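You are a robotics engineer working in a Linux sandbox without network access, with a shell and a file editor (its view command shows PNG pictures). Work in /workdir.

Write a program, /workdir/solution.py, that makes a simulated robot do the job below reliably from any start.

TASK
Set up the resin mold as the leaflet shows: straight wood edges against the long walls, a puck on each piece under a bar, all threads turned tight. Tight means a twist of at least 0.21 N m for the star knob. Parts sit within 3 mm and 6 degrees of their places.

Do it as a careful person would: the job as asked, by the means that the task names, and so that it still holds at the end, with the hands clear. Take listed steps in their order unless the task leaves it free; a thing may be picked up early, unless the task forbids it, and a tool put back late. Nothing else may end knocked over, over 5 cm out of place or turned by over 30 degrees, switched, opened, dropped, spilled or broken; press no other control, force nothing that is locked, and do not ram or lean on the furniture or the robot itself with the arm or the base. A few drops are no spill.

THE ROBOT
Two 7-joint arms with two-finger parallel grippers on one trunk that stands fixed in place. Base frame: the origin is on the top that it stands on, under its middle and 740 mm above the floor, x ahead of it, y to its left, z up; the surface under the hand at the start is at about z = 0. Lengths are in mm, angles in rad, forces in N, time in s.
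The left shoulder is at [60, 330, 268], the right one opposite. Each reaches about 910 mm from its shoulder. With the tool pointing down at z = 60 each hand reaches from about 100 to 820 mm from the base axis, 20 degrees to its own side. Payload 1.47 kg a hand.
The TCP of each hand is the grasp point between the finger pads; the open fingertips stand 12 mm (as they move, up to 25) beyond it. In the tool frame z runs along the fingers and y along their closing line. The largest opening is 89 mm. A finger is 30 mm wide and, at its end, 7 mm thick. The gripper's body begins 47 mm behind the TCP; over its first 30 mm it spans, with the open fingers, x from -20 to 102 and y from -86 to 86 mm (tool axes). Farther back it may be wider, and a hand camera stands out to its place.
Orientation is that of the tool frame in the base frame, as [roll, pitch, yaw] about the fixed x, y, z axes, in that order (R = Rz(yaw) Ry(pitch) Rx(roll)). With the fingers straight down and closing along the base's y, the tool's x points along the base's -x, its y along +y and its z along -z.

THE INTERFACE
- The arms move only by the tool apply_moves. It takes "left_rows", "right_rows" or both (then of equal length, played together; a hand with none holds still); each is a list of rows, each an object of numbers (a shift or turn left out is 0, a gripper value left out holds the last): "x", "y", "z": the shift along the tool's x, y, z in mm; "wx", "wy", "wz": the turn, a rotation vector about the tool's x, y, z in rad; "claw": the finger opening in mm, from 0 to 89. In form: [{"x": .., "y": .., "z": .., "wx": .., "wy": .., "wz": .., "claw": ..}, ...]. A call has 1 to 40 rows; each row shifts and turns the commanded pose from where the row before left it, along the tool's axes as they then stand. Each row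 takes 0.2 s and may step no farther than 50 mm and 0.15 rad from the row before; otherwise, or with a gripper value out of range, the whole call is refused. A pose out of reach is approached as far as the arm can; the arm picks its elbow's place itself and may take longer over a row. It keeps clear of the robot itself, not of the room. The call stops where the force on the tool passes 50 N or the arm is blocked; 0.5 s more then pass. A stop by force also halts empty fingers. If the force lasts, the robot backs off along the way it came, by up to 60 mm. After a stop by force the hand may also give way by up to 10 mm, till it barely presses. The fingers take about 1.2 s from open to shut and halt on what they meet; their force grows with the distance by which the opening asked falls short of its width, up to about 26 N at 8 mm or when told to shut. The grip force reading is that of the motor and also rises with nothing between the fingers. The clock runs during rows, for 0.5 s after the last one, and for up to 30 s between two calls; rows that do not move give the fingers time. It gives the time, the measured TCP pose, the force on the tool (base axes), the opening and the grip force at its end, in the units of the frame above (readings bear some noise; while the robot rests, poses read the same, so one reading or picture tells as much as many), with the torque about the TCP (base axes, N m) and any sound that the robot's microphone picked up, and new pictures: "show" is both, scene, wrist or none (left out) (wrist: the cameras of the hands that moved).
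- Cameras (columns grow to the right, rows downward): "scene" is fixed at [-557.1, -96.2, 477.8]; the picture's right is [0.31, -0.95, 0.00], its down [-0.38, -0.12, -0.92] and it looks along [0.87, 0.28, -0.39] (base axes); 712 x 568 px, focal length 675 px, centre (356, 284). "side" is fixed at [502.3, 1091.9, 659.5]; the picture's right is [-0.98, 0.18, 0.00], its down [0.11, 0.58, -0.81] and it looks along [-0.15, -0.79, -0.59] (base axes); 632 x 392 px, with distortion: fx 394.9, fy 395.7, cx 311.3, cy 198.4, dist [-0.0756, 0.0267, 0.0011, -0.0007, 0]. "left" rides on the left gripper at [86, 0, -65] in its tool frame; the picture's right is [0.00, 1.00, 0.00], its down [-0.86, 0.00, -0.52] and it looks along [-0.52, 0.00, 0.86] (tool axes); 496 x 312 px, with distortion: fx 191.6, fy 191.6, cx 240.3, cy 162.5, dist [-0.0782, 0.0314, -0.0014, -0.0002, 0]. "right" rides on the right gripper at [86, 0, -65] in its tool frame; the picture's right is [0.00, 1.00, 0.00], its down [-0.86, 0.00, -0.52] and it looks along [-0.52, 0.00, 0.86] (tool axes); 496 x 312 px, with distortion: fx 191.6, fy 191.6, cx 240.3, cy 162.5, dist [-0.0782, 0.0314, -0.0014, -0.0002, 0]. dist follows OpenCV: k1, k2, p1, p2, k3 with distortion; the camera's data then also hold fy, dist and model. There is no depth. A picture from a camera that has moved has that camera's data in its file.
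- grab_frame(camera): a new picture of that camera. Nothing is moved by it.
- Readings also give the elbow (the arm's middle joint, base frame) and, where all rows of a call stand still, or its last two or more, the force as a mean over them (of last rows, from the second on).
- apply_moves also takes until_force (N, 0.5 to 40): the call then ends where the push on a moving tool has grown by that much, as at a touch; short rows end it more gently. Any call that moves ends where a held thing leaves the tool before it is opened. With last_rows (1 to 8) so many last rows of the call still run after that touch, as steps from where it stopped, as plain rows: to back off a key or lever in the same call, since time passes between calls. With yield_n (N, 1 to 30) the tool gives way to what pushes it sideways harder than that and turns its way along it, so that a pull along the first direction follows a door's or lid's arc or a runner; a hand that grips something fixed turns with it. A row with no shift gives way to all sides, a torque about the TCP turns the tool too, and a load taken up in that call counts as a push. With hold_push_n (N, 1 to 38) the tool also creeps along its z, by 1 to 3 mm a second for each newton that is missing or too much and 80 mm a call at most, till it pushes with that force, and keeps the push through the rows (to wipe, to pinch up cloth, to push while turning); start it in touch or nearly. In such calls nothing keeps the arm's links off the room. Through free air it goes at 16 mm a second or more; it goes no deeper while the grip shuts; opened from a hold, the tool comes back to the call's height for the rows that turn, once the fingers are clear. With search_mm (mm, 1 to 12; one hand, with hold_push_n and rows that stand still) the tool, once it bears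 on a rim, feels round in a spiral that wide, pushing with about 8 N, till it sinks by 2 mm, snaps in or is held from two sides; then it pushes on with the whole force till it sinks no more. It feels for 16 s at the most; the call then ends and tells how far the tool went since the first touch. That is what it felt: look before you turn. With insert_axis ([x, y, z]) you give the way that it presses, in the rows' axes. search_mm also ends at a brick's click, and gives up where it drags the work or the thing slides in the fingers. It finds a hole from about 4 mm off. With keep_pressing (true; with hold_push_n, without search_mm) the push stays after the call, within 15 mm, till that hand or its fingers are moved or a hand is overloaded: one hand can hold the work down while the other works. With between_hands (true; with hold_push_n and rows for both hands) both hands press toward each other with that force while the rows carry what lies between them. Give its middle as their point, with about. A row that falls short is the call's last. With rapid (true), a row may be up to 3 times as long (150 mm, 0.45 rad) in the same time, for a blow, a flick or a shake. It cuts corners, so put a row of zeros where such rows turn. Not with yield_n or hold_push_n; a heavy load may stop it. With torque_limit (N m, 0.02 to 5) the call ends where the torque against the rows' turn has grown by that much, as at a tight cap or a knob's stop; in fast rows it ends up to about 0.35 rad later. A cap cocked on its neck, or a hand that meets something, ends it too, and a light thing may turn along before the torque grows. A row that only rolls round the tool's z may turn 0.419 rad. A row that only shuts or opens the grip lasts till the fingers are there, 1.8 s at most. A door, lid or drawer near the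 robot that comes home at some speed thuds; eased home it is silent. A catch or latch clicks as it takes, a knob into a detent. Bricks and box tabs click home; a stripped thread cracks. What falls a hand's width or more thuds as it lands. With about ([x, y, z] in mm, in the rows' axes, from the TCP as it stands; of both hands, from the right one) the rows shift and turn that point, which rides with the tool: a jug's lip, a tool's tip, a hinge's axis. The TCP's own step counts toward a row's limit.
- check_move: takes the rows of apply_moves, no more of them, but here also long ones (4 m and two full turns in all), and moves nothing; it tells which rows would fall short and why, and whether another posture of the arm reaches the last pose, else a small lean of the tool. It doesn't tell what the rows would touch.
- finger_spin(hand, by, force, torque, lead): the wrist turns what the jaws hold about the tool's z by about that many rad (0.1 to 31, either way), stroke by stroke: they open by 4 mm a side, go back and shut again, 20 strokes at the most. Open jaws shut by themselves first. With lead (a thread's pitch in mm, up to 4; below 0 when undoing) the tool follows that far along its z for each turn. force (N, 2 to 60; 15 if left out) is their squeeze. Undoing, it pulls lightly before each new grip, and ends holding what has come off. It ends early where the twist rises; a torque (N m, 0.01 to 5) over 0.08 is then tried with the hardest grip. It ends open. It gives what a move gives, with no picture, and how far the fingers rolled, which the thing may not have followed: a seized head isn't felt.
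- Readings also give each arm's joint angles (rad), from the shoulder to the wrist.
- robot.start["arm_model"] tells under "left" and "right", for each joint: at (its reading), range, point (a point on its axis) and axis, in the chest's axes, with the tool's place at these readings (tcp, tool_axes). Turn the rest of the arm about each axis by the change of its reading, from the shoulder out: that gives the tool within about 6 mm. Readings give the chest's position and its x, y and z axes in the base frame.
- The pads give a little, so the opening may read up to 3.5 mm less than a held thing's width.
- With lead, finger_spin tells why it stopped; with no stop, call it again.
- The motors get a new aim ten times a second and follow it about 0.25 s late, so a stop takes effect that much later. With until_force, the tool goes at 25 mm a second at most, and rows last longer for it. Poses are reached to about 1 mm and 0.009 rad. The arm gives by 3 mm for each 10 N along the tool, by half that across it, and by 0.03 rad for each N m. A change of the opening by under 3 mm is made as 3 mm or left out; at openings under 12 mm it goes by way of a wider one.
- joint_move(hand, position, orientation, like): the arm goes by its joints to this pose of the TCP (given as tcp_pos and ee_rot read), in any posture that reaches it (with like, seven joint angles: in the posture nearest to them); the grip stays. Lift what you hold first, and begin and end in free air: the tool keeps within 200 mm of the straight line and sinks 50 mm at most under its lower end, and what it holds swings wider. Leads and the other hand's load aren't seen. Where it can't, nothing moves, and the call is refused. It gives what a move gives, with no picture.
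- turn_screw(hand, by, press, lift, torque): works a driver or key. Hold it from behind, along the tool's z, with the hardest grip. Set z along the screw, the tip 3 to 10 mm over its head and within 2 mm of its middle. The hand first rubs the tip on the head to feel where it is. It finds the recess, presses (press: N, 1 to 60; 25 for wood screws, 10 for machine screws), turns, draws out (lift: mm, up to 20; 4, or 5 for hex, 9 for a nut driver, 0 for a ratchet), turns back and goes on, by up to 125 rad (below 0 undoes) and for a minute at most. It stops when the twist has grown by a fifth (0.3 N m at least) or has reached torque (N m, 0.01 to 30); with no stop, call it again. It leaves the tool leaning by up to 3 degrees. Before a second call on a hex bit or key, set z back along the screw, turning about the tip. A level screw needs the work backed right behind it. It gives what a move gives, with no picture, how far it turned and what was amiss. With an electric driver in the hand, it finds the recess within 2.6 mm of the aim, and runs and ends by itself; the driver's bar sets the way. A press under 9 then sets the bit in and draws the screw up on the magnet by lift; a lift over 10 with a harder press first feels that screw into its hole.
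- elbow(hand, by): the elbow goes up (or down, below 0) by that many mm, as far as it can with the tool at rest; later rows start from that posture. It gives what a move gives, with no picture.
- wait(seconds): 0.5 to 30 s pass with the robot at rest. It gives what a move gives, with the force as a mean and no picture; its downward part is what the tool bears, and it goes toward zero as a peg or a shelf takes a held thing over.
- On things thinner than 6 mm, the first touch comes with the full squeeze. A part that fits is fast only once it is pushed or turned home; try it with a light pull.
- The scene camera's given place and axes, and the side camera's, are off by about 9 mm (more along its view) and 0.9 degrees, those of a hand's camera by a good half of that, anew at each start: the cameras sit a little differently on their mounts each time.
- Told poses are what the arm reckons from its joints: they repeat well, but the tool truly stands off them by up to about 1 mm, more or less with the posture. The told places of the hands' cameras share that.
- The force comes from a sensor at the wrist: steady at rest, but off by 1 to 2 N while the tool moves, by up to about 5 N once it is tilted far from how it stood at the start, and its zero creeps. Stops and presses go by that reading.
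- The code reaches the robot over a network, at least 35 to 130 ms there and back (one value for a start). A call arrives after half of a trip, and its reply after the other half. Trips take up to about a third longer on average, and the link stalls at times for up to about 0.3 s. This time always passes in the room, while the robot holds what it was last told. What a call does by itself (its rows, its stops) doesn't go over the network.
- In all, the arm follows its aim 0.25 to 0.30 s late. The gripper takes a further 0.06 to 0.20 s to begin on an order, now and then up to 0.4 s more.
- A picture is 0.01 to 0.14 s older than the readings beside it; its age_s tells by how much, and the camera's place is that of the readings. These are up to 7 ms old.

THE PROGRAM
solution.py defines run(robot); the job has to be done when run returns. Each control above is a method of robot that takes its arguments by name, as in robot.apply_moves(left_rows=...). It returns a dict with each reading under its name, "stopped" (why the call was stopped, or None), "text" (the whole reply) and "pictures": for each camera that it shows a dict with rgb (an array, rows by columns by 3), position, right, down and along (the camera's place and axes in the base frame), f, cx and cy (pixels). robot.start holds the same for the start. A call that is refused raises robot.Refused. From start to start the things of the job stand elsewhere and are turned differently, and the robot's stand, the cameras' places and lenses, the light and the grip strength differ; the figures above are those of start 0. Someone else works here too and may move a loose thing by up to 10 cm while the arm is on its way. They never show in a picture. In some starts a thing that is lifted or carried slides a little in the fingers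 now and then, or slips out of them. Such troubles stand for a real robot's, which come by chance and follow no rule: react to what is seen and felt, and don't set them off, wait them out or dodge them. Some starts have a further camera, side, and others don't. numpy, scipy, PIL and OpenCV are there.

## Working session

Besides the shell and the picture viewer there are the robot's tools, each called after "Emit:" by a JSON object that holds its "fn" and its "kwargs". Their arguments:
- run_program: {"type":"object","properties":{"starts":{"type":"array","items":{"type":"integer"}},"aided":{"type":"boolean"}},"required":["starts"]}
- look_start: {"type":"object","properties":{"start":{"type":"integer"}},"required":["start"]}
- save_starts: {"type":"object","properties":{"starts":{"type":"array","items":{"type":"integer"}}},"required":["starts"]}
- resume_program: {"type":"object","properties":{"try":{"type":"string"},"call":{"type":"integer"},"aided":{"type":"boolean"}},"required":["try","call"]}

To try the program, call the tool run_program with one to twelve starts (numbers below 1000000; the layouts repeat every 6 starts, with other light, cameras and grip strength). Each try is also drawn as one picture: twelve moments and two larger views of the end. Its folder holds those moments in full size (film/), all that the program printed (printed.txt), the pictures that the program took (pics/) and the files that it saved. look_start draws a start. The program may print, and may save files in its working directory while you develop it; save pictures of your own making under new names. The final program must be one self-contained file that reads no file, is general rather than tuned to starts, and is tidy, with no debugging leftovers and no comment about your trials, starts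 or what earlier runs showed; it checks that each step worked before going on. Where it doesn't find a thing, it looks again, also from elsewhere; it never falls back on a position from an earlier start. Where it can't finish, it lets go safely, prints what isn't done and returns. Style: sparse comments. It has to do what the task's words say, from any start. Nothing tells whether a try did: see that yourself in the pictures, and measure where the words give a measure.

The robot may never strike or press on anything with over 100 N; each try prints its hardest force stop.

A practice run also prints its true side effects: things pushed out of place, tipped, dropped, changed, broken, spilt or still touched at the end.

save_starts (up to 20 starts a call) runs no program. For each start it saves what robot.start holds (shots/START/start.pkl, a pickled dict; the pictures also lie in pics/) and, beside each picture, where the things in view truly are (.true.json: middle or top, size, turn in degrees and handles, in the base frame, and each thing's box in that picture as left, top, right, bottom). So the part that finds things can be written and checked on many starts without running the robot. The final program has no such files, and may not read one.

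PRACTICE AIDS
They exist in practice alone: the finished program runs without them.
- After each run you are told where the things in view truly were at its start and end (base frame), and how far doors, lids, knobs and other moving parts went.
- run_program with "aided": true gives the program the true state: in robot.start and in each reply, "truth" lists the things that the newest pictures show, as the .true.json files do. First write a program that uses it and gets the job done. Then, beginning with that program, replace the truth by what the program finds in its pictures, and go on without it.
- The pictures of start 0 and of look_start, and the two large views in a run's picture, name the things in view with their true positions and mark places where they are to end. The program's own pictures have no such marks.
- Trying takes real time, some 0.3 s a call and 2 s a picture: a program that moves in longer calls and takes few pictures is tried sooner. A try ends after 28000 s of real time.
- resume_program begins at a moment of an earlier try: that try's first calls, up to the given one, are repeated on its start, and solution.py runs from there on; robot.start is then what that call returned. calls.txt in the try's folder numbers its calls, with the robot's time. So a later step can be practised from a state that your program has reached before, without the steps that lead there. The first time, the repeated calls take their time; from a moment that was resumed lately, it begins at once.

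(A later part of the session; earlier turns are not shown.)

```bash
cd /workdir && cat src/m1_geo.py && cat src/m3_vision.py
```

```text
"""Sets up the resin mold: walls, wood, pucks, bars and star knobs. Lengths in mm."""
import itertools
from collections import Counter
from contextlib import contextmanager
from functools import reduce

import cv2
import numpy as np
from scipy import ndimage
from scipy.sparse.csgraph import dijkstra
from scipy.spatial.transform import Rotation as Rot


class Trouble(Exception):
    """A step did not work out and may be tried again."""


FAULTS = (Trouble, ValueError, IndexError, cv2.error)  # the fits can fail on an odd picture


def log(*a):
    pass


# ---------------------------------------------------------------- geometry

X, Y, Z = np.eye(3)


def norm(v):
    return np.sqrt(np.einsum("...i,...i", v, v))


def unit(v):
    return v / np.maximum(norm(v), 1e-9)[..., None]


def rz(a):
    c, s, o = np.cos(a), np.sin(a), np.zeros_like(a, float)
    return np.stack([c, -s, o, s, c, o, o, o, o + 1], -1).reshape(np.shape(a) + (3, 3))


def ry(a):
    c, s, o = np.cos(a), np.sin(a), np.zeros_like(a, float)
    return np.stack([c, o, s, o, o + 1, o, -s, o, c], -1).reshape(np.shape(a) + (3, 3))


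def frame(R, p=(0, 0, 0)):
    T = np.eye(4)
    T[:3, :3], T[:3, 3] = R, p
    return T


def at(x=0.0, y=0.0, z=0.0, yaw=0.0):
    return frame(rz(yaw), (x, y, z))


def raised(T, by):
    return at(z=by) @ T


def above(T, by):
    """A tool pose drawn upward, square to its fingers' closing line."""
    return at(*by * unit(Z - T[2, 1] * T[:3, 1])) @ T


def twist(v):
    return frame(Rot.from_rotvec(v[3:]).as_matrix(), v[:3])


def inv(T):
    return frame(T[:3, :3].T, -T[:3, :3].T @ T[:3, 3])


def apply(T, P):
    return P @ T[:3, :3].T + T[:3, 3]


def between(A, B):
    D = inv(A) @ B
    return np.r_[D[:3, 3], Rot.from_matrix(D[:3, :3]).as_rotvec()]


def yaw_of(T):
    return np.arctan2(T[1, 0], T[0, 0])


def upright(T):
    return T[2, 2] > 0.7


def lifted(P, z):
    return np.concatenate([P, np.full(P.shape[:-1] + (1,), float(z))], -1)


def beyond(*excess):
    """Signed distance from a solid, given how far points lie outside it in each direction."""
    return np.sqrt(sum(np.maximum(d, 0) ** 2 for d in excess)) + np.minimum(reduce(np.maximum, excess), 0)


def box_distance(P, half, height):
    return beyond(abs(P[..., 0]) - half[0], abs(P[..., 1]) - half[1], abs(P[..., 2] - height / 2) - height / 2)


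def post_distance(P, x, y, radius, top):
    return beyond(np.sqrt((P[..., 0] - x) ** 2 + (P[..., 1] - y) ** 2) - radius, P[..., 2] - top)


def ball_gaps(C, r, D, s):
    """Clearance of each ball (C, r) from the balls (D, s), for many postures."""
    square = norm(C)[:, None] ** 2 + norm(D)[..., None] ** 2 - 2 * D @ C.swapaxes(1, 2)
    return (np.sqrt(abs(square)) - s[:, None]).min(1) - r


def densest(P, radius):
    """The points about the place where they lie thickest."""
    near = norm(P[::1 + len(P) // 200, None] - P) < radius
    return P[near[near.sum(1).argmax()]] if len(P) else P


def grid(low, high, cell):
    return np.stack(np.meshgrid(*[np.arange(a, b, cell) for a, b in zip(low, high)], indexing="ij"), -1)


def rectangle(length, width):
    return np.array([[-1, -1], [1, -1], [1, 1], [-1, 1]]) * [length / 2, width / 2]


def circle(radius, count=24):
    a = np.linspace(0, 2 * np.pi, count, endpoint=False)
    return radius * np.c_[np.cos(a), np.sin(a)]


def rim(polygon, step):
    """Points along a counterclockwise polygon and their outward normals."""
    points, normals = [], []
    for a, b in zip(polygon, np.roll(polygon, -1, 0)):
        count = max(1, int(norm(b - a) / step))
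        for t in (np.arange(count) + 1) / (count + 1):
            points.append(a + t * (b - a))
            normals.append(unit(b - a)[::-1] * [1, -1])
    return np.array(points), np.array(normals)


def subdivided(points, step):
    runs = [np.linspace(a, b, 1 + int(norm(b - a) / step), endpoint=False) for a, b in zip(points, points[1:])]
    return np.vstack([*runs, points[-1]])


def surface(outline, sections):
    """Points all over a solid, and their outward normals scaled by the area that each stands for.

    Each section scales the outline in x and y and lifts it to a height.
    """
    size = np.r_[abs(outline).max(0), 1]
    step = np.clip(size[0] / 20, 2.5, 5)
    ring = lifted(subdivided(np.r_[outline, outline[:1]], step), 1)
    mesh = subdivided(np.array(sections) * size, 0.8 * step)[:, None] / size * ring
    a, b, c, d = mesh[:-1, :-1], mesh[:-1, 1:], mesh[1:, 1:], mesh[1:, :-1]
    points, facets = (a + b + c + d).reshape(-1, 3) / 4, np.cross(c - a, d - b).reshape(-1, 3) / 2
    order = np.random.default_rng(0).permutation(np.nonzero(norm(facets) > 0.01)[0])
    return points[order], facets[order]


# ---------------------------------------------------------------- the kit

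class Kind:
    def __init__(self, name, colour, outline, height, ways, holes=(), bore=3.6, foot=0, bevel=0.0):
        self.name, self.colour, self.outline, self.height, self.bevel = name, colour, outline, height, bevel
        self.ways = ways  # orientations that look alike; 0 for round parts
        self.foot = foot  # height at which the outline begins
        self.half = abs(outline).max(0)
        self.points, self.normals = rim(outline, 2 if self.half[1] < 30 else 3)
        self.bores = np.array([p + (x, 0) for x in holes for p in circle(bore, 16)]).reshape(-1, 2)
        self.bore_normals = np.tile(-circle(1, 16), (len(holes), 1))
        cells = grid(0.8 - self.half, self.half, 1.5 if self.half[1] < 30 else 10).reshape(-1, 2)
        depth, turned = (np.array([cv2.pointPolygonTest(np.float32(outline), p, True) for p in (s * cells).tolist()])
                         for s in (1, -1))
        self.inside = cells[depth > 2]
        self.notches = cells[(depth < -1) & (turned > 1.5)]
        self.centre = height / 2 * Z
        hub = [(0.55, 0, 0), (0.55, 0.55, 0), (0.55, 0.55, foot)] if foot else [(1, 0, 0)]
        self.skin, self.facets = surface(outline, hub + [(1, 1, foot), (1, 1, height), (1, 0, height)])
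        self.reversible = not foot and np.allclose(*[np.sort(s * outline[:, 0] + 1e3 * outline[:, 1]) for s in (1, -1)])
        sides = [Z, X, Y] if ways else [Z, X]
        # The sides that can be up when it rests.
        self.sides = sides if self.reversible else sides + ([-Z, unit(1.15 * X + Z)] if foot else [-Z, -X, -Y])

    def turns(self, flips=False):
        """The turns that leave the part looking the same; on request also those that turn it over."""
        count = self.ways or 12
        turns = [at(yaw=2 * np.pi * i / count) for i in range(count)]
        return turns + [T @ frame(ry(np.pi), 2 * self.centre) for T in turns if flips and self.reversible]

    def rest(self, up):
        """The pose in which the part rests over the origin with that side up."""
        ahead = unit(Z - up[2] * up) if up[0] else X
        R = np.array([ahead, np.cross(up, ahead), up])
        return frame(R, -R @ self.centre - ((self.skin - self.centre) @ up).min() * Z)

    def span(self, T):
        """How low and how high the part reaches in that pose."""
        extent = abs(T[2, :3]) @ np.r_[self.half, self.height / 2]
        return apply(T, self.centre)[2] + np.array([-extent, extent])

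    def distance(self, P):
        if self.ways:
            return box_distance(P, self.half, self.height)
        return beyond(norm(P[..., :2]) - self.half[0], abs(P[..., 2] - self.height / 2) - self.height / 2)


def grooved_wall():
    notches = [[(x + 6.5, 10), (x + 6.5, 5), (x - 6.5, 5), (x - 6.5, 10)] for x in (112, 0, -112)]
    return np.array([(-128, -10), (128, -10), (128, 10), *sum(notches, []), (-128, 10)], float)


def live_edge(widths):
    x = np.r_[-49, np.arange(-45, 46, 5), 49]
    y = np.r_[widths[0], widths, widths[-1]] - 20.5
    return np.array([(-49, -20.5), (49, -20.5), *zip(x[::-1], y[::-1])])


BASE = Kind("base", "white", rectangle(280, 180), 14.5, 2)
LONG = Kind("long wall", "blue", grooved_wall(), 40, 1, (-56, 56))
CROSS = Kind("cross wall", "blue", rectangle(124, 12), 40, 2)
WALNUT = Kind("walnut piece", "brown", live_edge([31.4, 30.4, 30.3, 31, 31.8, 32.2, 32.3, 32.7, 34, 36.6,
                                                  39.2, 40.4, 40.5, 39.9, 39.2, 39, 39, 38.1, 36.5]), 24, 1)
MAPLE = Kind("maple piece", "tan", live_edge([32.8, 34, 36, 38.5, 40.4, 40.8, 40.5, 39.6, 39.2, 39.2,
                                              38.8, 37.4, 35.5, 33, 31.4, 30.6, 31.2, 31.8, 32.4]), 24, 1)
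PUCK = Kind("puck", "red", circle(12.5), 16, 0, bevel=0.45)
BAR = Kind("clamp bar", "white", rectangle(168, 24), 10, 2, (-68, 68))
KNOB = Kind("star knob", "black", circle(14.6), 20, 0, (0,), bore=3.0, foot=8)
WOOD = (WALNUT, MAPLE)

STUDS = [(x, y) for x in (-56, 56) for y in (-68, 68)]
STUD_TOP = 79

# The leaflet's steps: each kind and its places on the base, whose +y points to the leaflet.
STEPS = [
    (LONG, [at(0, 68, 15, np.pi), at(0, -68, 15)]),
    (CROSS, [at(x, 0, 15, np.pi / 2) for x in (0, -112, 112)]),
    (WALNUT, [at(x, -37.5, 15) for x in (-56, 56)]),
    (MAPLE, [at(x, 37.5, 15, np.pi) for x in (-56, 56)]),
    (PUCK, [at(x, y, 39) for x in (-56, 56) for y in (-40, 40)]),
    (BAR, [at(x, 0, 55, np.pi / 2) for x in (-56, 56)]),
    (KNOB, [at(x, y, 65) for x, y in STUDS]),
]


# ---------------------------------------------------------------- pictures

class View:
    """A hand camera's picture, with its colours judged against the green table."""

    def __init__(self, picture, arm):
        axes = np.array([picture["right"], picture["down"], picture["along"]]).T
        self.told = frame(Rot.from_matrix(axes).as_matrix(), picture["position"])
        self.tool = self.told @ inv(CAMERA)
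        self.hand, self.mount = arm.name, arm.mount
        self.lens = [picture[k] for k in ("f", "cx", "cy")] + list(picture["dist"][:4])
        self.rgb = np.float32(picture["rgb"])
        self.clear = self.past_fingers(arm.opening)
        smooth = cv2.GaussianBlur(self.rgb, (0, 0), 0.6) + 6
        r, g, b = np.moveaxis(smooth, -1, 0)
        table = (g > 1.05 * r) & (g > 1.08 * b) & (g > 60) & (r > 0.65 * g) & (b > 0.62 * g)
        if table.mean() > 0.04:
            arm.green = np.median(smooth[table], 0)
        self.colours = colour_masks(np.log(smooth / arm.green))

    @property
    def pose(self):
        return self.told @ twist(self.mount)

    def project(self, P, pose=None):
        P = apply(inv(self.pose if pose is None else pose), P)
        f, cx, cy, k1, k2, p1, p2 = self.lens
        x, y = (np.clip(P[..., i] / np.maximum(P[..., 2], 1e-3), -5, 5) for i in (0, 1))
        r2 = x * x + y * y
        g = 1 + k1 * r2 + k2 * r2 * r2
        return np.stack([f * (x * g + 2 * p1 * x * y + p2 * (r2 + 2 * x * x)) + cx,
                         f * (y * g + 2 * p2 * x * y + p1 * (r2 + 2 * y * y)) + cy], -1)

    def past_fingers(self, opening):
        mask = np.ones(self.rgb.shape[:2], np.uint8)
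        tip, y = reach_of_tips(opening), opening / 2
        for side in (1, -1):
            corners = [(x, side * (y + dy), tip + dz) for x in (-17, 17)
                       for dy, dz in ((-2, 2), (9, 2), (-2, -45), (32, -60))]
            u = self.project(np.array(corners), CAMERA @ twist(self.mount))
            cv2.fillConvexPoly(mask, cv2.convexHull(np.int32(u.round())), 0)
        mask[:2] = mask[-2:] = mask[:, :2] = mask[:, -2:] = 0
        return mask

    def silhouette(self, P):
        mask, P = 0 * self.clear, P[apply(inv(self.pose), P)[:, 2] > 20]
        if len(P):
            hull = np.int32(cv2.convexHull(np.float32(self.project(P))).round())
            cv2.polylines(cv2.fillConvexPoly(mask, hull, 1), [hull], True, 1, 4)
        return mask

    def closeness(self, xy):
        """How well table places are seen: 1 from 300 mm right above."""
        eye = self.pose[:3, 3]
        return (300 * eye[2] / (norm(xy - eye[:2]) ** 2 + eye[2] ** 2)) ** 3

    def sees(self, P):
        return sample(self.clear, self.project(P), cv2.INTER_NEAREST) > 0

    def shows(self, colour, u):
        return sample(self.colours[colour] * self.clear, u, cv2.INTER_NEAREST)


def sample(image, u, how=cv2.INTER_LINEAR):
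    flat = np.float32(u).reshape(-1, 2)
    padded = np.pad(flat, ((0, -len(flat) % 512 + 512), (0, 0))).reshape(-1, 512, 2)
    values = cv2.remap(image, padded, None, how).reshape(-1, *image.shape[2:])
    return values[:len(flat)].reshape(u.shape[:-1] + image.shape[2:])


def colour_masks(logs):
    red, light, blue = logs[..., 0] - logs[..., 1], logs[..., 1], logs[..., 2] - logs[..., 1]
    wood = (red > 0.16) & (red < 0.68) & (red - blue > 0.15)
    grey = (red > 0.09) & (red < 0.33) & (blue > 0.04) & (blue < 0.28)
    masks = {
        "green": (red > -0.17) & (red < 0.09) & (abs(blue) < 0.11) & (light > -0.7),
        "blue": (red < 0.03) & (blue > 0.24) & (blue - red > 0.29),
        "red": red > 0.68,
        "tan": wood & (light - 3 * blue > -0.2),
        "brown": wood & (light - 3 * blue < 0.15),
        "white": grey & (light > -0.25),
        "shade": (red < 0) & (light < -0.42),
        "black": (grey & (light < -0.12)) | ((light < -0.95) & (abs(red - 0.1) < 0.22) & (abs(blue) < 0.25)),
    }
    masks["solid"] = ~masks["green"]
    return {name: np.uint8(mask) for name, mask in masks.items()}


# ---------------------------------------------------------------- fitting outlines

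EDGES = ("top", "outline", "all")


def model_edges(kind, eye, edges, corners):
    """Points on the edges that show from the eye: places, outward normals, directions, and which are inner ones.

    edges is "outline", "top" for the upper part of that, or "all" to add the creases within it.
    """
    facing = ((eye[:2] - kind.points) * kind.normals).sum(1) > 0
    points, low, high = kind.points - kind.bevel * kind.normals, kind.foot + kind.bevel, kind.height - kind.bevel
    near, far, cap = (high, low, kind.height) if eye[2] > low else (low, high, 0)
    groups = [(points[~facing], kind.normals[~facing], near, False), (kind.bores, kind.bore_normals, cap, True),
              (points[facing], kind.normals[facing], far, False), (points[facing], kind.normals[facing], near, True)]
    groups = [groups[2], groups[3][:3] + (False,)] if low < eye[2] < high else groups[:2 + EDGES.index(edges)]
    groups = [(lifted(p, z), lifted(n, 0), np.cross(lifted(n, 0), Z), np.full(len(p), inner))
              for p, n, z, inner in groups]
    normals = unit(np.roll(kind.outline, -1, 0) - kind.outline)[:, ::-1] * [1, -1]
    facing = ((eye[:2] - kind.outline) * normals).sum(1) > 0
    ends = facing != np.roll(facing, 1)
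    outward = lifted(unit(normals + np.roll(normals, 1, 0))[ends], 0)
    for z in np.arange(low + 2, high - 1, 2) if corners else ():
        groups.append((lifted(kind.outline[ends], z), outward, 0 * outward + Z, ~ends[ends]))
    return map(np.concatenate, zip(*groups))


def edge_matches(view, kind, T, reach, edges):
    """Model points of the kind at pose T, the edges found near them, and the edges' normals."""
< truncated lines 367-373 >
...(view.rgb, line)
    step = norm(profile[:, 4:] - profile[:, :-4])
    own = view.shows(kind.colour, line)
    outside = view.shows("green", line) if kind is BASE else sample(view.clear, line, cv2.INTER_NEAREST) > own
    valid = own[:, :-10] & (outside[:, 10:] | inner[:, None])
    score = step[:, 3:-3] * valid * np.exp(-0.5 * (s[5:-5] / reach) ** 2)
    peak = score.argmax(1)[:, None] + np.arange(7)
    strength = np.take_along_axis(step, peak, 1)
    weight = np.maximum(strength - 0.4 * strength.max(1, keepdims=True), 1e-6)
    offset = (weight * s[peak + 2]).sum(1) / weight.sum(1)
    good = (score.max(1) > 10) & (abs(strength.argmax(1) - 3) <= 1)
    return P[good], (u + offset[:, None] * n)[good], n[good]


def robust_fit(model, count, kinds, sigma, reaches, edges="outline"):
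    """Fits x, with a prior about zero, so that the outlines lie on the pictures' edges.

    model(x) lists (view, camera pose, part pose). Returns x, its spread and the count of matching points.
    """
    x, sigma = np.zeros(count), np.asarray(sigma, float)
    for reach in reaches:
        matches = []
        for kind, (view, camera, T) in zip(kinds, model(x)):
            matches.append(edge_matches(view, kind, view.pose @ inv(camera) @ T, reach, edges))

        def misfit(y):
            return np.concatenate([((view.project(apply(T, P), camera) - u) * n).sum(1)
                                   for (view, camera, T), (P, u, n) in zip(model(y), matches)])

        # Blur moves all edges of an outline in or out alike; that is fitted too.
        r0 = misfit(x)
        blur = 0.3 * np.repeat(np.eye(len(matches)), [len(m[0]) for m in matches], 0)
        J = np.c_[np.stack([(misfit(x + 1e-3 * d) - r0) * 1e3 for d in np.diag(sigma)], 1), blur]
        dx, prior = np.zeros((2, J.shape[1]))
        prior[:count] = x / np.maximum(sigma, 1e-9)
        for scale in np.geomspace(reach, max(0.4, reach / 5), 6):
            w = 1 / (1 + ((r0 + J @ dx) / scale) ** 2) ** 2
            H = (J.T * w) @ J + np.eye(len(dx))
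            dx = -np.linalg.solve(H, (J.T * w) @ r0 + prior)
        x = x + dx[:count] * sigma
    return x, np.sqrt(np.diag(np.linalg.inv(H)))[:count] * sigma, int((abs(r0 + J @ dx) < 0.8).sum())


def fit_pose(views, kind, T, sigma, reaches, edges="outline", axes=None):
    """Refines the pose T; sigma says how far it may shift and turn along its own axes, or along those given.

    Returns the pose and the count of matching points.
    """
    axes = T if axes is None else axes
    local, slack = inv(axes) @ T, np.full(3 * len(views), 0.5 * (len(views) > 1))

    def model(y):
        shifts = y[6:].reshape(-1, 3) if slack.any() else np.zeros((1, 3))
        return [(v, at(*shift) @ v.pose, axes @ twist(y[:6]) @ local) for v, shift in zip(views, shifts)]

    sigma = np.r_[sigma, slack[slack > 0]]
    x, _, count = robust_fit(model, len(sigma), [kind] * len(views), sigma, reaches, edges)
    return axes @ twist(x[:6]) @ local, count


def slide_pose(views, kind, T, reaches):
    """Refines where on the table a part lies."""
    axes = at(*apply(T, kind.centre), yaw_of(T))
    turn = 0.04 * bool(kind.ways or not upright(T))
    return fit_pose(views, kind, T, [3, 3, 0, 0, 0, turn], reaches, axes=axes)


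def calibrate(views, base, arms):
    """Finds how each camera sits on its hand, and the base's pose, from the base's outline."""
    first = {arm.name: 3 + 6 * i for i, arm in enumerate(arms)}
    old = np.concatenate([np.zeros(3)] + [arm.mount for arm in arms])

    def model(y):
        T = base @ at(y[0], y[1], 0, y[2])
        return [(v, v.told @ twist((old + y)[first[v.hand]:][:6]), T) for v in views]

    sigma = [10, 10, 0.05] + [6, 6, 10, 0.012, 0.012, 0.012] * len(arms)
    x = robust_fit(model, len(sigma), [BASE] * len(views), sigma, (12, 8, 4, 2, 2), "top")[0]
    for arm in arms:
        arm.mount[:] = (old + x)[first[arm.name]:][:6]
    return base @ at(x[0], x[1], 0, x[2])


def centre_on_fingers(views, arm):
    """Shifts a camera's mount sideways till the open fingers' inner edges lie evenly about the tool's middle."""
    across = OPEN / 2 + np.arange(-8, 8, 0.1)
    P = np.array([[[(-15, side * y, z) for y in across] for z in range(-18, 7, 2)] for side in (1, -1)])
    light = np.array([sample(v.rgb, v.project(apply(v.tool, P))).sum(-1) for v in views if v.hand == arm.name])
    edges = across[(light[..., :-10] - light[..., 10:]).argmax(-1)]
    log("fingers", arm.name, np.median(edges[:, 0] - edges[:, 1]) / 2)
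    arm.mount[0] -= np.median(edges[:, 0] - edges[:, 1]) / 2


# ---------------------------------------------------------------- finding parts

WORTH = np.array([1, -1, -0.2])  # of the three votes on a ballot


def evidence(views, colour, cells, heights):
    """From -1 where the table shows through, to 1 where something of that colour fills the heights."""
    pro, contra = np.zeros((2,) + cells.shape[:-1])
    for view in views:
        weight = view.closeness(cells)
        near = weight > 0.01
        u = np.stack([view.project(lifted(cells[near], z)) for z in heights])
        empty = view.shows("green", u).max(0) | view.shows("shade", u[-1])
        pro[near] += weight[near] * (view.shows(colour, u).min(0) > empty)
        contra[near] += weight[near] * empty
    return (pro - contra) / (pro + contra + 0.01)


def stencil(polygon, yaw, cell, border):
    half = int((norm(polygon).max() + border) / cell) + 3
    image = np.zeros((8 * half + 4,) * 2, np.uint8)
    cv2.fillPoly(image, [np.int32(((polygon @ rz(yaw)[:2, :2].T)[:, ::-1] / cell + half) * 4 + 2)], 1)
    outside = cv2.distanceTransform(1 - image, cv2.DIST_L2, 3) * cell / 4
    inner, ring = (cv2.resize(np.float32(m), (2 * half + 1,) * 2, interpolation=cv2.INTER_AREA)
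                   for m in (image, (outside > cell / 2) & (outside < border)))
    return inner / inner.sum() - ring / ring.sum()


def best_matches(field, stencils):
    """The best score at each cell over the stencils' turns, and that turn."""
    best, turn = np.full(field.shape, -9, np.float32), np.zeros(field.shape)
    for yaw, kernel in stencils:
        score = cv2.filter2D(np.float32(field), -1, kernel, borderType=cv2.BORDER_CONSTANT)
        turn[score > best] = yaw
        best = np.maximum(best, score)
    return best, turn


def detect(views, kind, region, taken, colour=None):
    """Lists (score, pose) of likely parts of the kind in a region of the table, the best first.

    taken(points) tells which places are filled by known things.
    """
    cell, colour = 5 if kind is BASE else 2, colour or kind.colour
    heights = np.linspace(kind.foot + 2, kind.height - 1, 3)
    coarse = grid(*region, 5)
    likely = (evidence(views, colour, coarse, heights[2:]) > 0) & ~taken(lifted(coarse, 1))
    span = 2 * np.pi / kind.ways if kind.ways else 1e-3
    stencils = [(a, stencil(kind.outline, a, cell, 3.5 * cell)) for a in np.arange(0, span, 1.6 * cell / kind.half[0])]
    found = []
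    for box in ndimage.find_objects(ndimage.label(ndimage.binary_dilation(likely, iterations=4))[0]):
        if likely[box].sum() * 25 < 0.8 * kind.half.prod():
            continue
        cells = grid(coarse[box][0, 0], coarse[box][-1, -1], cell)
        field = np.where(taken(lifted(cells, 1)), -0.5, evidence(views, colour, cells, heights))
        best, turn = best_matches(field, stencils)
        while best.max() > 0.6:
            i = np.unravel_index(best.argmax(), best.shape)
            found.append((float(best[i]), at(*cells[i], 0, turn[i])))
            best[kind.distance(apply(inv(found[-1][1]), lifted(cells, 1))) < kind.half[1]] = -9
    return sorted(found, key=lambda f: -f[0])


def shares(view, kind, T, colour=None):
    """The share of a part that is in view, and how much of that shows its own colour or the one given."""
    P = apply(T, lifted(kind.inside, kind.height if upright(T) else (kind.foot + kind.height) / 2))
    seen = view.sees(P)
    return seen.mean(), view.shows(colour or kind.colour, view.project(P)).sum() / max(seen.sum(), 1)


def borne_out(view, kind, T, count):
    """Whether the part shows at T. Where many edge points match, glare may hide some of its colour."""
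    own, table = (shares(view, kind, T, colour)[1] for colour in (kind.colour, "green"))
    return own > 0.72 or (own > 0.35 and table < 0.1 and count > max(20, len(kind.points) / 4))


def right_way_round(views, kind, T):
    """T or its half turn, whichever has the notches where the pictures show them."""
    if kind.ways != 1 or not upright(T):
        return T
    vote = 0
    for view in views:
        top, gone, kept = (apply(T, lifted(P, kind.height)) for P in (kind.inside, kind.notches, -kind.notches))
        both = view.sees(gone) & view.sees(kept)
        if both.any() and view.sees(top).any():
            colour = np.median(sample(view.rgb, view.project(top[view.sees(top)])), 0)
            odd = [norm(sample(view.rgb, view.project(P[both])) - colour).clip(0, 60).sum() for P in (gone, kept)]
            vote += view.closeness(T[:2, 3]) * (odd[0] - odd[1])
    return T if vote >= 0 else T @ at(yaw=np.pi)


def ballot(view, colour, table, known, spot):
    """Votes per pixel over the table: the colour, bare table, anything else.

    There are none where a known (colour, points) thing shows; the first of those lies beneath the others.
    """
    masks = [view.silhouette(P) for _, P in known]
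    masks[0][cv2.erode(reduce(np.maximum, masks[1:]), np.ones((9, 9))) > 0] = 0
    explained = reduce(np.maximum, [mask & view.colours[shade] for mask, (shade, _) in zip(masks, known)])
    own, bare = view.colours[colour], view.colours["green"]
    votes = np.dstack([own, bare, 1 - (own | bare)]) * (view.clear & view.silhouette(table) > explained)[..., None]
    weight = min(norm(view.pose[:3, 3] - lifted(spot, 0)), 300) ** 2
    return view, cv2.GaussianBlur(np.float32(votes), (0, 0), 1.3), weight


def tally(ballots, kind, R, C, count=None):
    """The votes within the outline of a part that is turned by each R, with its middle at each C."""
    P = (kind.skin[:count] - kind.centre) @ R.swapaxes(1, 2) + C[:, None]
    N = kind.facets[:count] @ R.swapaxes(1, 2)
    totals = []
    for view, votes, weight in ballots:
        ray = view.pose[:3, 3] - P
        area = weight * np.maximum(np.einsum("...i,...i", ray, N), 0) / norm(ray) ** 3
        totals.append((area[:, None] @ sample(votes, view.project(P)))[:, 0])
    return np.array(totals)


def votes_for(ballots, kind, T):
    """The votes within a part's outline, as shares of what it would get on average in full view."""
    votes = tally(ballots, kind, T[None, :3, :3], apply(T, kind.centre)[None])
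    return votes.mean(0)[0] * 4 / norm(kind.facets).sum()


def climb(ballots, kind, R, C, reach, level):
    """Random search for the pose that gets most votes, from the given ones on. A level part only slides and yaws."""
    rng, origin = np.random.default_rng(0), C.mean(0)
    size = np.r_[kind.half, kind.height / 2]
    lever = np.sqrt(size @ size - size ** 2)
    for step in np.geomspace(reach, 0.6 if reach < 5 else 1.5, 10 if level else 16):
        lowest = -(R[:, 2] @ (kind.skin - kind.centre).T).min(1)
        C[:, 2] = C[:, 2].clip(lowest, lowest + STUD_TOP)
        gain = tally(ballots, kind, R, C, 300 if step > 3 else 1200).sum(0) @ WORTH
        best = np.argsort(-gain * (1 - norm(C - origin) / 4000))[:6]
        pick, moves = np.resize(best, 48), rng.normal(size=(2, 48, 3)) * step * (np.arange(48) > 5)[:, None]
        if level:
            R, C = rz(moves[1, :, 2] / lever.max()) @ R[pick], C[pick] + moves[0] * (1 - Z)
        else:
            R, C = R[pick] @ Rot.from_rotvec(moves[1] / lever).as_matrix(), C[pick] + moves[0]
    return frame(R[0], C[0] - R[0] @ kind.centre)


def search(ballots, kind, places, level, favour):
    """Votes and poses of the best fits with their middle near one of the places, with some favour for upright ones."""
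    rng, views, fits = np.random.default_rng(0), [b[0] for b in ballots], []
    for up in kind.sides:
        rest = kind.rest(up)
        R, C = rz(rng.uniform(0, 2 * np.pi, 400)) @ rest[:3, :3], rng.choice(places, 400)
        if level:
            C[:, 2] = apply(rest, kind.centre)[2]
        rough = climb(ballots, kind, R, C, 12, level)
        for turn in (0,) if kind.reversible else (0, np.pi):
            R = rough[None, :3, :3] @ Rot.from_rotvec(turn * up).as_matrix()
            T = climb(ballots, kind, R, apply(rough, kind.centre)[None], 3, level)
            if level:
                T = slide_pose(views, kind, T, (3, 2, 2))[0]
            else:
                T = fit_pose(views, kind, T, [3, 3, 3, 0.1, 0.05, 0.05], (3, 2, 2), axes=T @ at(*kind.centre))[0]
            fits.append((votes_for(ballots, kind, T) @ WORTH * (1 + favour * upright(T)), T))
    log("rests", level, np.array([f[0] for f in fits]), np.array([f[1][2, 2] for f in fits]))
    return fits


def any_pose(ballots, kind, places, was_upright, propped):
    """The likeliest pose of a part that may lie on any side, or lean on something where propped(pose) holds."""
    favour = 0.06 if was_upright else 0.003 if kind.ways else 0.02
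    flat_votes, flat = max(search(ballots, kind, places, True, favour), key=lambda f: f[0])
    leaning = [f for f in search(ballots, kind, places, False, favour) if propped(f[1])]
    votes, T = max(leaning, key=lambda f: f[0], default=(0, flat))
    ends = np.array([-X, X]) * kind.half[0] * bool(kind.ways) + kind.centre
    differs = abs(np.sort(apply(T, ends)[:, 2]) - np.sort(apply(flat, ends)[:, 2])).max() > 7
    log("free", votes, flat_votes, differs)
    T = T if votes > flat_votes * (1.02 if differs else 1.12) else flat
    T = max((T @ turn for turn in kind.turns(True)), key=lambda S: S[2, 2] + 0.1 * S[2, 0])
    return T if kind.ways else T @ at(yaw=np.arctan2(T[2, 1], T[2, 0] + 1e-6))


def find_leaflet(views, base):
    """The pose of the leaflet's lower edge, with +y toward its back."""
    cells = grid(base[:2, 3] - 560, base[:2, 3] + 560, 5)
    field = evidence(views, "white", cells, [6])
    field[BASE.distance(apply(inv(base), lifted(cells, 1))) < 8] = -1
    local = lifted(grid((-260, -260), (261, 261), 5), 0)

    def kernel(yaw):
        x, y, _ = np.moveaxis(local @ rz(yaw), -1, 0)
        sheet, front = (abs(x) < 212) & (y > 0) & (y < 16), (abs(x) < 212) & (y < 0) & (y > -16)
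        flanks = (abs(abs(x) - 228) < 14) & (abs(y - 4) < 12)
        return yaw, np.float32(sheet / sheet.sum() - 0.7 * front / front.sum() - 0.3 * flanks / flanks.sum())

    yaws = yaw_of(base) + np.add.outer([0, np.pi], np.arange(-0.5, 0.5, 0.02)).ravel()
    best, turn = best_matches(field, map(kernel, yaws))
    away = ((cells - base[:2, 3]) * np.stack([-np.sin(turn), np.cos(turn)], -1)).sum(-1)
    best[(away < 70) | (away > 350)] = -9
    i = np.unravel_index(best.argmax(), best.shape)
    return at(*cells[i], 0, turn[i]) if best[i] > 1.1 else None
```

```bash
cd /workdir && sed -n 1,440p src/m6_job.py
```

```text
# ---------------------------------------------------------------- grasps

THREAD = 6.5  # way of a knob from where its thread takes to its seat, in as many turns
TORQUES = (0.5, 0.5, 0.45, 0.4, 0.35)  # N m at the wrist; less is asked of fingers that slip over the lobes
WOOD_GAP = 18.0  # room for a finger between a wall and a piece of wood
PUSH_GAP = 18.0  # from a part to the middle of the shut fingers, as they come down beside it
ENTRY = {LONG: STUD_TOP, CROSS: 55, WALNUT: 55, MAPLE: 55, PUCK: 55, BAR: STUD_TOP, KNOB: STUD_TOP}

# Per kind: offset of the best grip, heights of the fingertips above its underside, greatest tilt for fitting it.
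GRIPS = {LONG: (0, (18, 27), 0.3), CROSS: (0, (18, 27), 0.3), WALNUT: (10, (11,), 0.3), MAPLE: (-10, (11,), 0.3),
         PUCK: (0, (3.5, 2), 0.6), BAR: (0, (2,), 0.3), KNOB: (0, (6,), 0)}


class Grasp:
    """A tool pose in a part's frame, with the sides of the part that are up when it is taken and when it is left."""

    def __init__(self, tips, width, play, cost, fits=False, up=Z, then=Z):
        self.pose = tips @ at(z=-reach_of_tips(width))
        self.width, self.opening = width, width + 2 * play
        self.cost, self.fits, self.up, self.then = cost, fits, up, then


def plain_grasps(kind):
    middle, lows, most_tilt = GRIPS[kind]
    offsets = np.array([0, -0.125, 0.125, -0.25, 0.25, -0.45, 0.45]) * kind.half[0] * (1 if kind.ways else 2.3)
    if kind in WOOD:
        offsets = np.r_[offsets[:3], np.array([-34, -20, 20, 34]) - middle]
    flips = (0, np.pi) if kind.ways == 1 else (0,)
    tilts = (0, 0.26, 0.52, 0.75, -0.35, -0.52)
    for offset, flip, tilt, low, play in itertools.product(offsets, flips, tilts, lows, (6, 3)):
        y = kind.points[abs(kind.points[:, 0] - middle - offset) < 15, 1]
        tips = (middle + offset, (y.max() + y.min()) / 2, low + 15 * np.sin(abs(tilt)))
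        if kind.ways or tips[2] - offset * np.tan(tilt) < kind.height - 3.5:
            cost = 4 * abs(offset) / kind.half[0] + 4 * abs(tilt) + (low != lows[0]) + (6 - play) / 3
            fits = 0 <= tilt <= most_tilt and abs(offset) <= 0.26 * kind.half[0]
            yield Grasp(tool_pose(tips, flip, tilt), np.ptp(y) + 2 * (kind is KNOB), play, cost, fits)


def quarter_turns(kind):
    """The sides that are up before and after each turn that rights a part. From side or back it goes on end first."""
    lying = [Y, -Y] * bool(kind.ways) + [-Z] * (not kind.reversible)
    pairs = []
    for pair in [(X, Z), (-X, Z), *itertools.product(lying, (X, -X))]:
        if not any(np.allclose(pair @ T[:3, :3], other) for other in pairs for T in kind.turns(True)):
            pairs.append(pair)
    return pairs


def toppled_grasp(kind, up, toward, then, lean, flip, shift, low):
    """A grasp that leans from one side of a part toward another; None unless it holds and clears the table."""
    y, z = flip * np.cross(up, toward), -up * np.cos(lean) - toward * np.sin(lean)
    tips = kind.centre + shift * kind.half[0] * X + (18 - 2 * low) * z
    if up[0] and then[0]:
        tips = tips + up * max(0, kind.half[0] - 30)
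    for side in (up, then):
        tips = tips + side * max(0, ((kind.skin - tips) @ side).min() + low + 15 * norm(np.cross(side, z)))
    T = frame(np.c_[np.cross(y, z), y, z], tips)
    P = apply(inv(T), kind.skin)
    P = P[(abs(P[:, 0]) < 15) & (P[:, 2] < 0)]
    pads = [P[s * P[:, 1] > (s * P[:, 1]).max() - 0.5] for s in (1, -1)] if len(P) else []
    depth = min((-pad[abs(pad[:, 0]) < 10, 2].min(initial=0) for pad in pads), default=0)
    if depth < 3.5:
        return None
    cost = 4 * abs(shift) + 3 * abs(lean - np.pi / 4 * (1 - up @ then)) + 12 / depth + (low - 2) / 5
    T = T @ at(y=(P[:, 1].max() + P[:, 1].min()) / 2)
    grasp = Grasp(T, np.ptp(P[:, 1]) + 2 * (kind is KNOB), 9 - low / 2, cost, False, up, then)
    balls = hand_balls(grasp.opening)
    C, r = apply(grasp.pose, balls[:, :3]), balls[:, 3]
    floor = min((C @ side - r).min() - (kind.skin @ side).min() for side in (up, then))
    return grasp if floor > 0.5 and (kind.distance(C) - r)[r > 9].min() > 5 else None


def grasps(kind):
    """The plain grasps, and those that turn a toppled part by a quarter or carry it as it lies."""
    found = list(plain_grasps(kind))
    shifts = (0, -0.3, 0.3, -0.6, 0.6) if kind.ways else (0, -0.4, 0.4)
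    for (up, toward), *options in itertools.product(quarter_turns(kind), (1, -1), shifts, (2, 7)):
        found += [toppled_grasp(kind, up, toward, toward, lean, *options) for lean in np.radians([15, 30, 45, 60, 75])]
        found += [toppled_grasp(kind, up, toward, up, lean, *options) for lean in (0, 0.35)]
    return sorted(filter(None, found), key=lambda g: g.cost)


def detour(up):
    """The cost of the turns that are still needed with that side up."""
    return 0 if up[2] > 0 else 15 if up[0] else 30


def pushes(part, heading):
    """Costs and tool poses in a part's frame that set the shut fingers behind it, to push it that way."""
    kind = part.kind
    P = apply(at(yaw=-heading) @ part.pose, kind.skin)
    (behind, _, bottom), (_, _, top) = P.min(0), P.max(0)
    steady = np.ptp(P[:, 0]) > 0.45 * (top - bottom) and not (kind.foot and upright(part.pose))
    for aside, flip, tilt in itertools.product((0, -6, 6, -11, 11), (1, -1), (0, 0.3, 0.52, -0.35, -0.52)):
        tips = behind - PUSH_GAP, P[:, 1].mean() + aside, max(bottom, 0) + 3 + 15 * np.sin(abs(tilt))
        T = at(yaw=heading) @ tool_pose(tips, flip * np.pi / 2, tilt) @ at(z=-reach_of_tips(0))
        if steady and tips[2] < top - 4:
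            yield 4 * abs(tilt) + abs(aside) / 5, inv(part.pose) @ T


def clearing(kind, pose, T):
    """How far a hand at T rises to carry a part in that pose clear of the rest, or to get clear of the part."""
    bottom, top = kind.span(pose)
    return max(HOVER - bottom, top + 45 - T[2, 3])


def finishing_grips(kind):
    """Costs and tool poses about a knob on its stud, or about a piece of wood together with its wall."""
    if kind is KNOB:
        return [(0, turn @ tool_pose((0, 0, 9 + reach_of_tips(31)), 0)) for turn in kind.turns()]
    return [(4 * tilt, tool_pose((GRIPS[kind][0], -LONG.half[1], 17 + 15 * np.sin(tilt)), flip, tilt)
             @ at(z=-reach_of_tips(OPEN))) for flip in (0, np.pi) for tilt in (0, 0.26)]


def sweep(q):
    """The postures of a wrist that turns a knob."""
    return [np.r_[q[:6], turn] for turn in np.linspace(-2.5, 2.5, 6)]


class Stop:
    """Where a hand takes or leaves a part: the part's pose and the arm's postures from above it down to it."""

    def __init__(self, cost, pose, track, thing):
        self.cost, self.pose, self.track, self.thing = cost, pose, track, thing


def cheapest(stops):
    return min(filter(None, stops), key=lambda s: s.cost, default=None)


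# ---------------------------------------------------------------- the job

class Job:
    def __init__(self, robot):
        self.robot = robot
        self.arms = [Arm(robot, name) for name in ("left", "right")]
        self.world = World([arm.chain.shoulder for arm in self.arms])
        for arm, other in zip(self.arms, self.arms[::-1]):
            arm.world, arm.other = self.world, other
        self.active = self.arms[0]
        self.views = []
        self.ways_in = {}
        self.way_back = None
        self.grasps = {kind: grasps(kind) for kind in GRIPS}

    # Getting about

    def parking(self, arm, postures, later=()):
        """Where the other arm may wait while this one goes through the postures, the best place first."""
        other = arm.other
        way = np.concatenate([np.linspace(a, b, 5) for a, b in zip([arm.q, *postures, *later], [*postures, *later])])
        Q = np.r_[other.q[None], other.parks()]
        moving = np.arange(len(Q)) > 0
        outside = np.maximum(0, -self.world.lookup(self.world.inset, other.chain.frames(Q)[3], -200))
        needed, now = arm.apart(np.array(postures), Q), arm.apart(arm.q[None], Q)
        cost = (crowding(arm.apart(way, Q) / 3) + 2 * crowding(needed) + outside / 100
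                + 0.3 * norm(Q - other.q) + (crowding(other.gap(Q, True)) + 1 + other.dread(Q)) * moving)
        return [Q[i] for i in np.argsort(cost) if needed[i] > 17 and (now[i] > 25 or not i)]

    def go(self, arm, postures, later=(), retreat=True):
        """Brings the arm to the first posture, with room for the rest and, if it can be had, for the later ones."""
        other, goal = arm.other, postures[0]
        for park in self.parking(arm, postures, later)[:4]:
            was, other.q = other.q, park
            possible = arm.route(goal)
            other.q = was
            if possible and ((park == was).all() or other.route(park)):
                other.travel(park)
                self.active = arm
                return arm.travel(goal)
        for park in self.parking(other, [other.q])[1:2] if retreat else ():
            arm.travel(park)
            return self.go(arm, postures, later, False)
        arm.shunned.append(goal)
        raise Trouble(f"the {arm.name} arm finds no free way")

    def visit(self, options, parking=True):
        """Brings a hand to the cheapest of the (cost, arm, pose) options that it can reach."""
        least, best = np.inf, None
        for cost, arm, T in sorted(options, key=lambda o: o[0]):
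            if cost > least - 0.5:
                break
            strain, track = arm.station([T], not parking) if arm.hand_gap(T, arm.opening) > 25 else (np.inf, None)
            if cost + strain < least and arm.gap(track, True, not parking)[0] > 20:
                cost += strain + (arm.intrusion(track) if parking else 0)
                least, best = (cost, (arm, track[0])) if cost < least else (least, best)
        if best is None:
            raise Trouble("there is no free pose to look from")
        arm, goal = best
        if parking:
            self.go(arm, [goal])
        else:
            arm.travel(goal)
        return arm

    # Looking

    def look_at(self, point, distance=280, arms=None, heading=None, unlike=()):
        options, point = [], lifted(point[:2], 10)
        seen = np.array([unit(point - view.pose[:3, 3]) for view in unlike]).reshape(-1, 3)
        for arm, yaw, tilt, far in itertools.product(
                arms or self.arms, np.arange(12) * np.pi / 6, (0.5, 0.25, 0, -0.25), (1, 1.3)):
            R = tool_pose((0, 0, 0), yaw, tilt)
            camera = R @ CAMERA
            T = frame(R[:3, :3], point - camera[:3, 3] - far * distance * camera[:3, 2])
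            aside = 0 if heading is None else 3 * (1 - np.cos(yaw - heading))
            alike = 10 * np.exp(10 * (seen @ camera[:3, 2] - 1)).sum()
            options.append((4 * (0.5 - tilt) + 4 * (far - 1) + aside + alike + (arm is not self.active), arm, T))
        return self.visit(options).look()

    def look_around(self, headings, spot):
        """Pictures from above everything, over table that has been seen."""
        for yaw, arm in itertools.product(headings, self.arms):
            self.world.map_table(self.views)
            side = np.sign(arm.chain.shoulder[1])
            places = grid((200, -80), (500, 400), 40).reshape(-1, 2)
            try:
                self.visit([(norm(p - spot) / 40, arm, tool_pose((p[0], side * p[1], 330), -side * yaw))
                            for p in places], parking=False)
            except Trouble:
                continue
            self.views.append(arm.look())

    def survey(self):
        world = self.world
        for arm in self.arms:
            self.views.append(View(self.robot.start["pictures"][arm.name], arm))
            arm.claw(OPEN)
            if arm.pose[2, 3] < 325:
                arm.glide(raised(arm.pose, 330 - arm.pose[2, 3]))
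        for spot in ((320, 160), (440, 80), (240, 280)):
            self.look_around(np.radians([150, 60, -30, -120]), spot)
            found = detect(self.views, BASE, ((-100, -900), (1000, 900)), lambda P: P[..., 2] < 0)
            if found and found[0][0] > 1.2:
                world.base = calibrate(self.views, found[0][1], self.arms)
                world.leaflet = find_leaflet(self.views, world.base)
                if world.leaflet is not None:
                    break
        else:
            raise Trouble("the base or the leaflet was not found")
        if world.base[:2, 1] @ world.leaflet[:2, 1] < 0:
            world.base = world.base @ at(yaw=np.pi)
        self.update_parts()
        for arm in self.arms:
            for k, distance in enumerate((215, 260, 215, 260)):
                heading = yaw_of(world.base) + k * np.pi / 2
                try:
                    self.views.append(self.look_at(world.base[:3, 3], distance, [arm], heading))
                except Trouble:
                    continue
        world.base = calibrate(self.views, world.base, self.arms)
        for arm in self.arms:
            centre_on_fingers(self.views, arm)
        self.take_stock()
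        world.map_fixtures()
        self.views = []

    def update_parts(self):
        """Keeps the parts that are certain, and seeks the others in the pictures at hand."""
        world = self.world
        world.parts = [p for p in world.parts if p.sure]
        world.map_table(self.views)
        inside = world.cells[world.inset > 0]
        hints = []
        for kind, slots in STEPS:
            missing = len(slots) - sum(p.kind is kind for p in world.parts)
            for score, T in detect(self.views, kind, (inside.min(0), inside.max(0)), world.taken) if missing else ():
                if missing and score > 0.9 and world.taken(apply(T, lifted(kind.inside, 1))).mean() < 0.15:
                    world.parts.append(self.settle(kind, T))
                    missing -= 1
                elif missing:
                    hints.append(T[:2, 3])
        world.map_clutter(self.views)
        return hints

    def settle(self, kind, T):
        """A detection refined in its best pictures."""
        def quality(view):
            return view.closeness(T[:2, 3]) * np.prod(shares(view, kind, T))

        views = sorted(self.views, key=quality)[-3:]
        T = right_way_round(views, kind, T)
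        return Part(kind, slide_pose(views, kind, T, (3, 2, 2))[0], quality(views[-1]) > 0.4)

    def take_stock(self):
        """Looks until every part has been seen from close by. Those not found are entered below the table."""
        world, tried = self.world, []
        for _ in range(30):
            hints = self.update_parts()
            missing = [kind for kind, slots in STEPS for _ in slots[sum(p.kind is kind for p in world.parts):]]
            doubtful = [p.pose[:2, 3] for p in world.parts if not p.sure]
            spots = doubtful + (hints + world.lookouts(world.base[:2, 3]) if missing else [])
            spots = [s for s in spots if all(norm(s - t) > 110 for t in tried)]
            if not spots:
                break
            group = [s for s in doubtful if norm(s - spots[0]) < 200]
            tried.append((spots[0] + np.mean(group + spots[:1], 0)) / 2)
            try:
                self.views.append(self.look_at(tried[-1]))
            except Trouble:
                continue
        for part in world.parts:
            part.sure = True
        world.parts += [Part(kind, raised(world.base, -500), False) for kind in missing]

    def seek(self, part, effort):
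        """Finds a part anew, however it lies: about its last place first, then further off."""
        world, kind, tried = self.world, part.kind, []
        part.slot, last = None, apply(part.pose, kind.centre)[:2]
        for spot in [last, *world.lookouts(last)]:
            if len(tried) == effort or any(norm(spot - t) < 150 for t in tried):
                continue
            tried.append(spot)
            views = []
            for _ in range(7):
                try:
                    views.append(self.look_at(spot, 225 + kind.half[0] / 2, unlike=views))
                except Trouble:
                    continue
                ballots = world.ballots(views[-4:], part, spot)
                places = densest(world.traces(ballots, spot), kind.half[0] + 10)
                log("traces", kind.name, spot, len(places))
                if len(places) > 5:
                    spot = places[:, :2].mean(0)
                elif len(views) > (len(tried) == 1):
                    break
                if len(places) > 5 and len(views) > 2:
                    T = any_pose(ballots, kind, places, upright(part.pose), lambda S: -7 < world.clearance(part, S) < 5)
                    votes = votes_for(ballots, kind, T)
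                    log("found", kind.name, apply(T, kind.centre), T[2, :3], yaw_of(T), votes)
                    if votes[0] > max(0.4, 0.68 * votes.sum()):
                        world.thin_clutter(views, kind, T)
                        if world.clearance(part, T) > -7:
                            part.pose, part.sure = right_way_round(views, kind, T), True
                            return

    # Planning

    def stop(self, arm, kind, grip, pose, opening, thing, skip, extra=()):
        """Plans the way down to a grip on a part at the pose; extra tool poses must be reached afterwards."""
        T, balls = pose @ grip, hand_balls(opening)
        if (norm(T[:2, 3] - arm.chain.shoulder[:2]) > 950 or (apply(T, balls[:, :3])[:, 2] < balls[:, 3]).any()
                or not len(arm.chain.postures(T, 40))):
            return None
        rise = clearing(kind, pose, T)
        gap = min(arm.hand_gap(above(T, h), opening, skip) for h in np.r_[0, 10, np.linspace(20, rise, 5)])
        if gap < 1 or arm.hand_gap(raised(T, rise), OPEN, skip) < 3:
            return None
        cost, track = arm.station([raised(T, rise), T, *extra])
        if cost < np.inf:
            cost += max(0, 5 - gap) / 2 + arm.intrusion(track[::2])
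        return Stop(cost, pose, track, thing) if cost < np.inf else None

    def take_stop(self, arm, grasp, parts):
        stops = []
        for part in parts:
            poses = part.pose @ np.array(part.kind.turns(True))
            level = poses[:, 2, :3] @ grasp.up
            stops += [self.stop(arm, part.kind, grasp.pose, pose, grasp.opening, part, (part,))
                      for pose in poses[level > max(0.6, level.max() - 0.05)]]
        return cheapest(stops)

    def leave_stop(self, arm, grasp, kind, slots, skip):
        """The best way to one of the slots; remembered until something moves."""
        if (arm, grasp) not in self.ways_in:
            self.ways_in[arm, grasp] = cheapest(
                self.stop(arm, kind, grasp.pose, self.world.base @ slot @ at(y=WOOD_GAP * (kind in WOOD)) @ turn,
                          grasp.width + 5, slot, skip) for slot in slots for turn in kind.turns())
        return self.ways_in[arm, grasp]

    def direct_plan(self, kind, parts, slots):
        """The cheapest way for one hand to take one of the parts straight to one of the slots."""
        best = None
        for grasp, arm in itertools.product(self.grasps[kind], self.arms):
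            if best and grasp.cost > best[0] - 4:
                break
            leave = grasp.fits and self.leave_stop(arm, grasp, kind, slots, parts)
            take = leave and self.take_stop(arm, grasp, parts)
            if take:
                cost = grasp.cost + take.cost + leave.cost + (arm is not self.active)
                if not best or cost < best[0]:
                    best = cost, arm, grasp, take, leave
        return best

    def onward_cost(self, part, pose, slots):
        """What the next move toward a slot would cost with the part in that pose; infinite where there is none."""
        was, part.pose = part.pose, pose
        if upright(pose):
            cost = (self.direct_plan(part.kind, [part], slots) or [np.inf])[0]
        else:
            turning = [g for g in self.grasps[part.kind] if not g.up @ g.then]
            cost = min((take[0] for take in itertools.islice(self.takes(turning, [part]), 3)), default=np.inf)
        part.pose = was
        return cost

    def takes(self, grasps, parts):
        for grasp, arm, part in itertools.product(grasps, self.arms, parts):
            stop = self.take_stop(arm, grasp, [part])
            if stop:
                yield grasp.cost + stop.cost, arm, grasp, stop

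    def free_spots(self, part, rest):
        """Poses on bare table with room for the hand all round, the handiest first."""
        world, size = self.world, np.ptp(apply(rest, part.kind.skin), axis=0)
        cells = world.cells[::3, ::3][(world.inset[::3, ::3] > 50) & (world.cells[::3, ::3, 0] > 60)]
        reach = np.array([norm(cells - s[:2]) for s in world.shoulders])
        cost = ((norm(cells - part.pose[:2, 3]) + norm(cells - world.base[:2, 3])) / 400
                + np.maximum(0, abs(reach - 470) - 170).sum(0) / 150)
        room = np.minimum(world.distance(lifted(world.cells, 5), (part,)), world.inset)
        spots = []
        for yaw in np.arange(0, 2 * np.pi, np.pi / 6) if part.kind.ways else [0]:
            outline = lifted(rim(rectangle(*size[:2]), 12)[0], 0) @ rz(yaw).T
            least = world.lookup(room, lifted(cells, 0)[:, None] + outline, 0).min(1)
            cramped = np.maximum(0, max(60, size[2] * 0.6) - least) / 30
            total = cost + cramped + 0.3 * (1 - np.cos(yaw - yaw_of(part.pose)))
            spots += [(c, at(*p, 0, yaw)) for c, p in zip(total[least > 28], cells[least > 28])]
        return [T for _, T in sorted(spots, key=lambda s: s[0])]

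    def fetch_plan(self, kind, parts, slots):
        """A way to move or turn one of the parts onto a spot from which it can go on."""
        spots, tries, best = {}, Counter(), None
        takes = sorted(self.takes(self.grasps[kind], parts), key=lambda t: t[0] + detour(t[2].then))
        for cost, arm, grasp, take in takes:
            part, rest, tested = take.thing, kind.rest(grasp.then), []
            key, cost = (part, *grasp.then), cost + detour(grasp.then)
            tries[key] += 1
            if key not in spots:
                spots[key] = self.free_spots(part, rest)
            for spot in spots[key][:600] if tries[key] <= max(4, 12 / len(parts)) else ():
                if len(tested) == 4 or (best and cost > best[0] - 9.5):
                    break
                if any(norm(between(spot, T) * [1, 1, 1, 0, 0, 60]) < 70 for T in tested):
                    continue
                leave = cheapest(self.stop(arm, kind, grasp.pose, spot @ turn @ rest, grasp.opening, None, (part,))
                                 for turn in kind.turns())
                if leave:
                    tested.append(spot)
                    total = cost + leave.cost + self.onward_cost(part, leave.pose, slots)
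```

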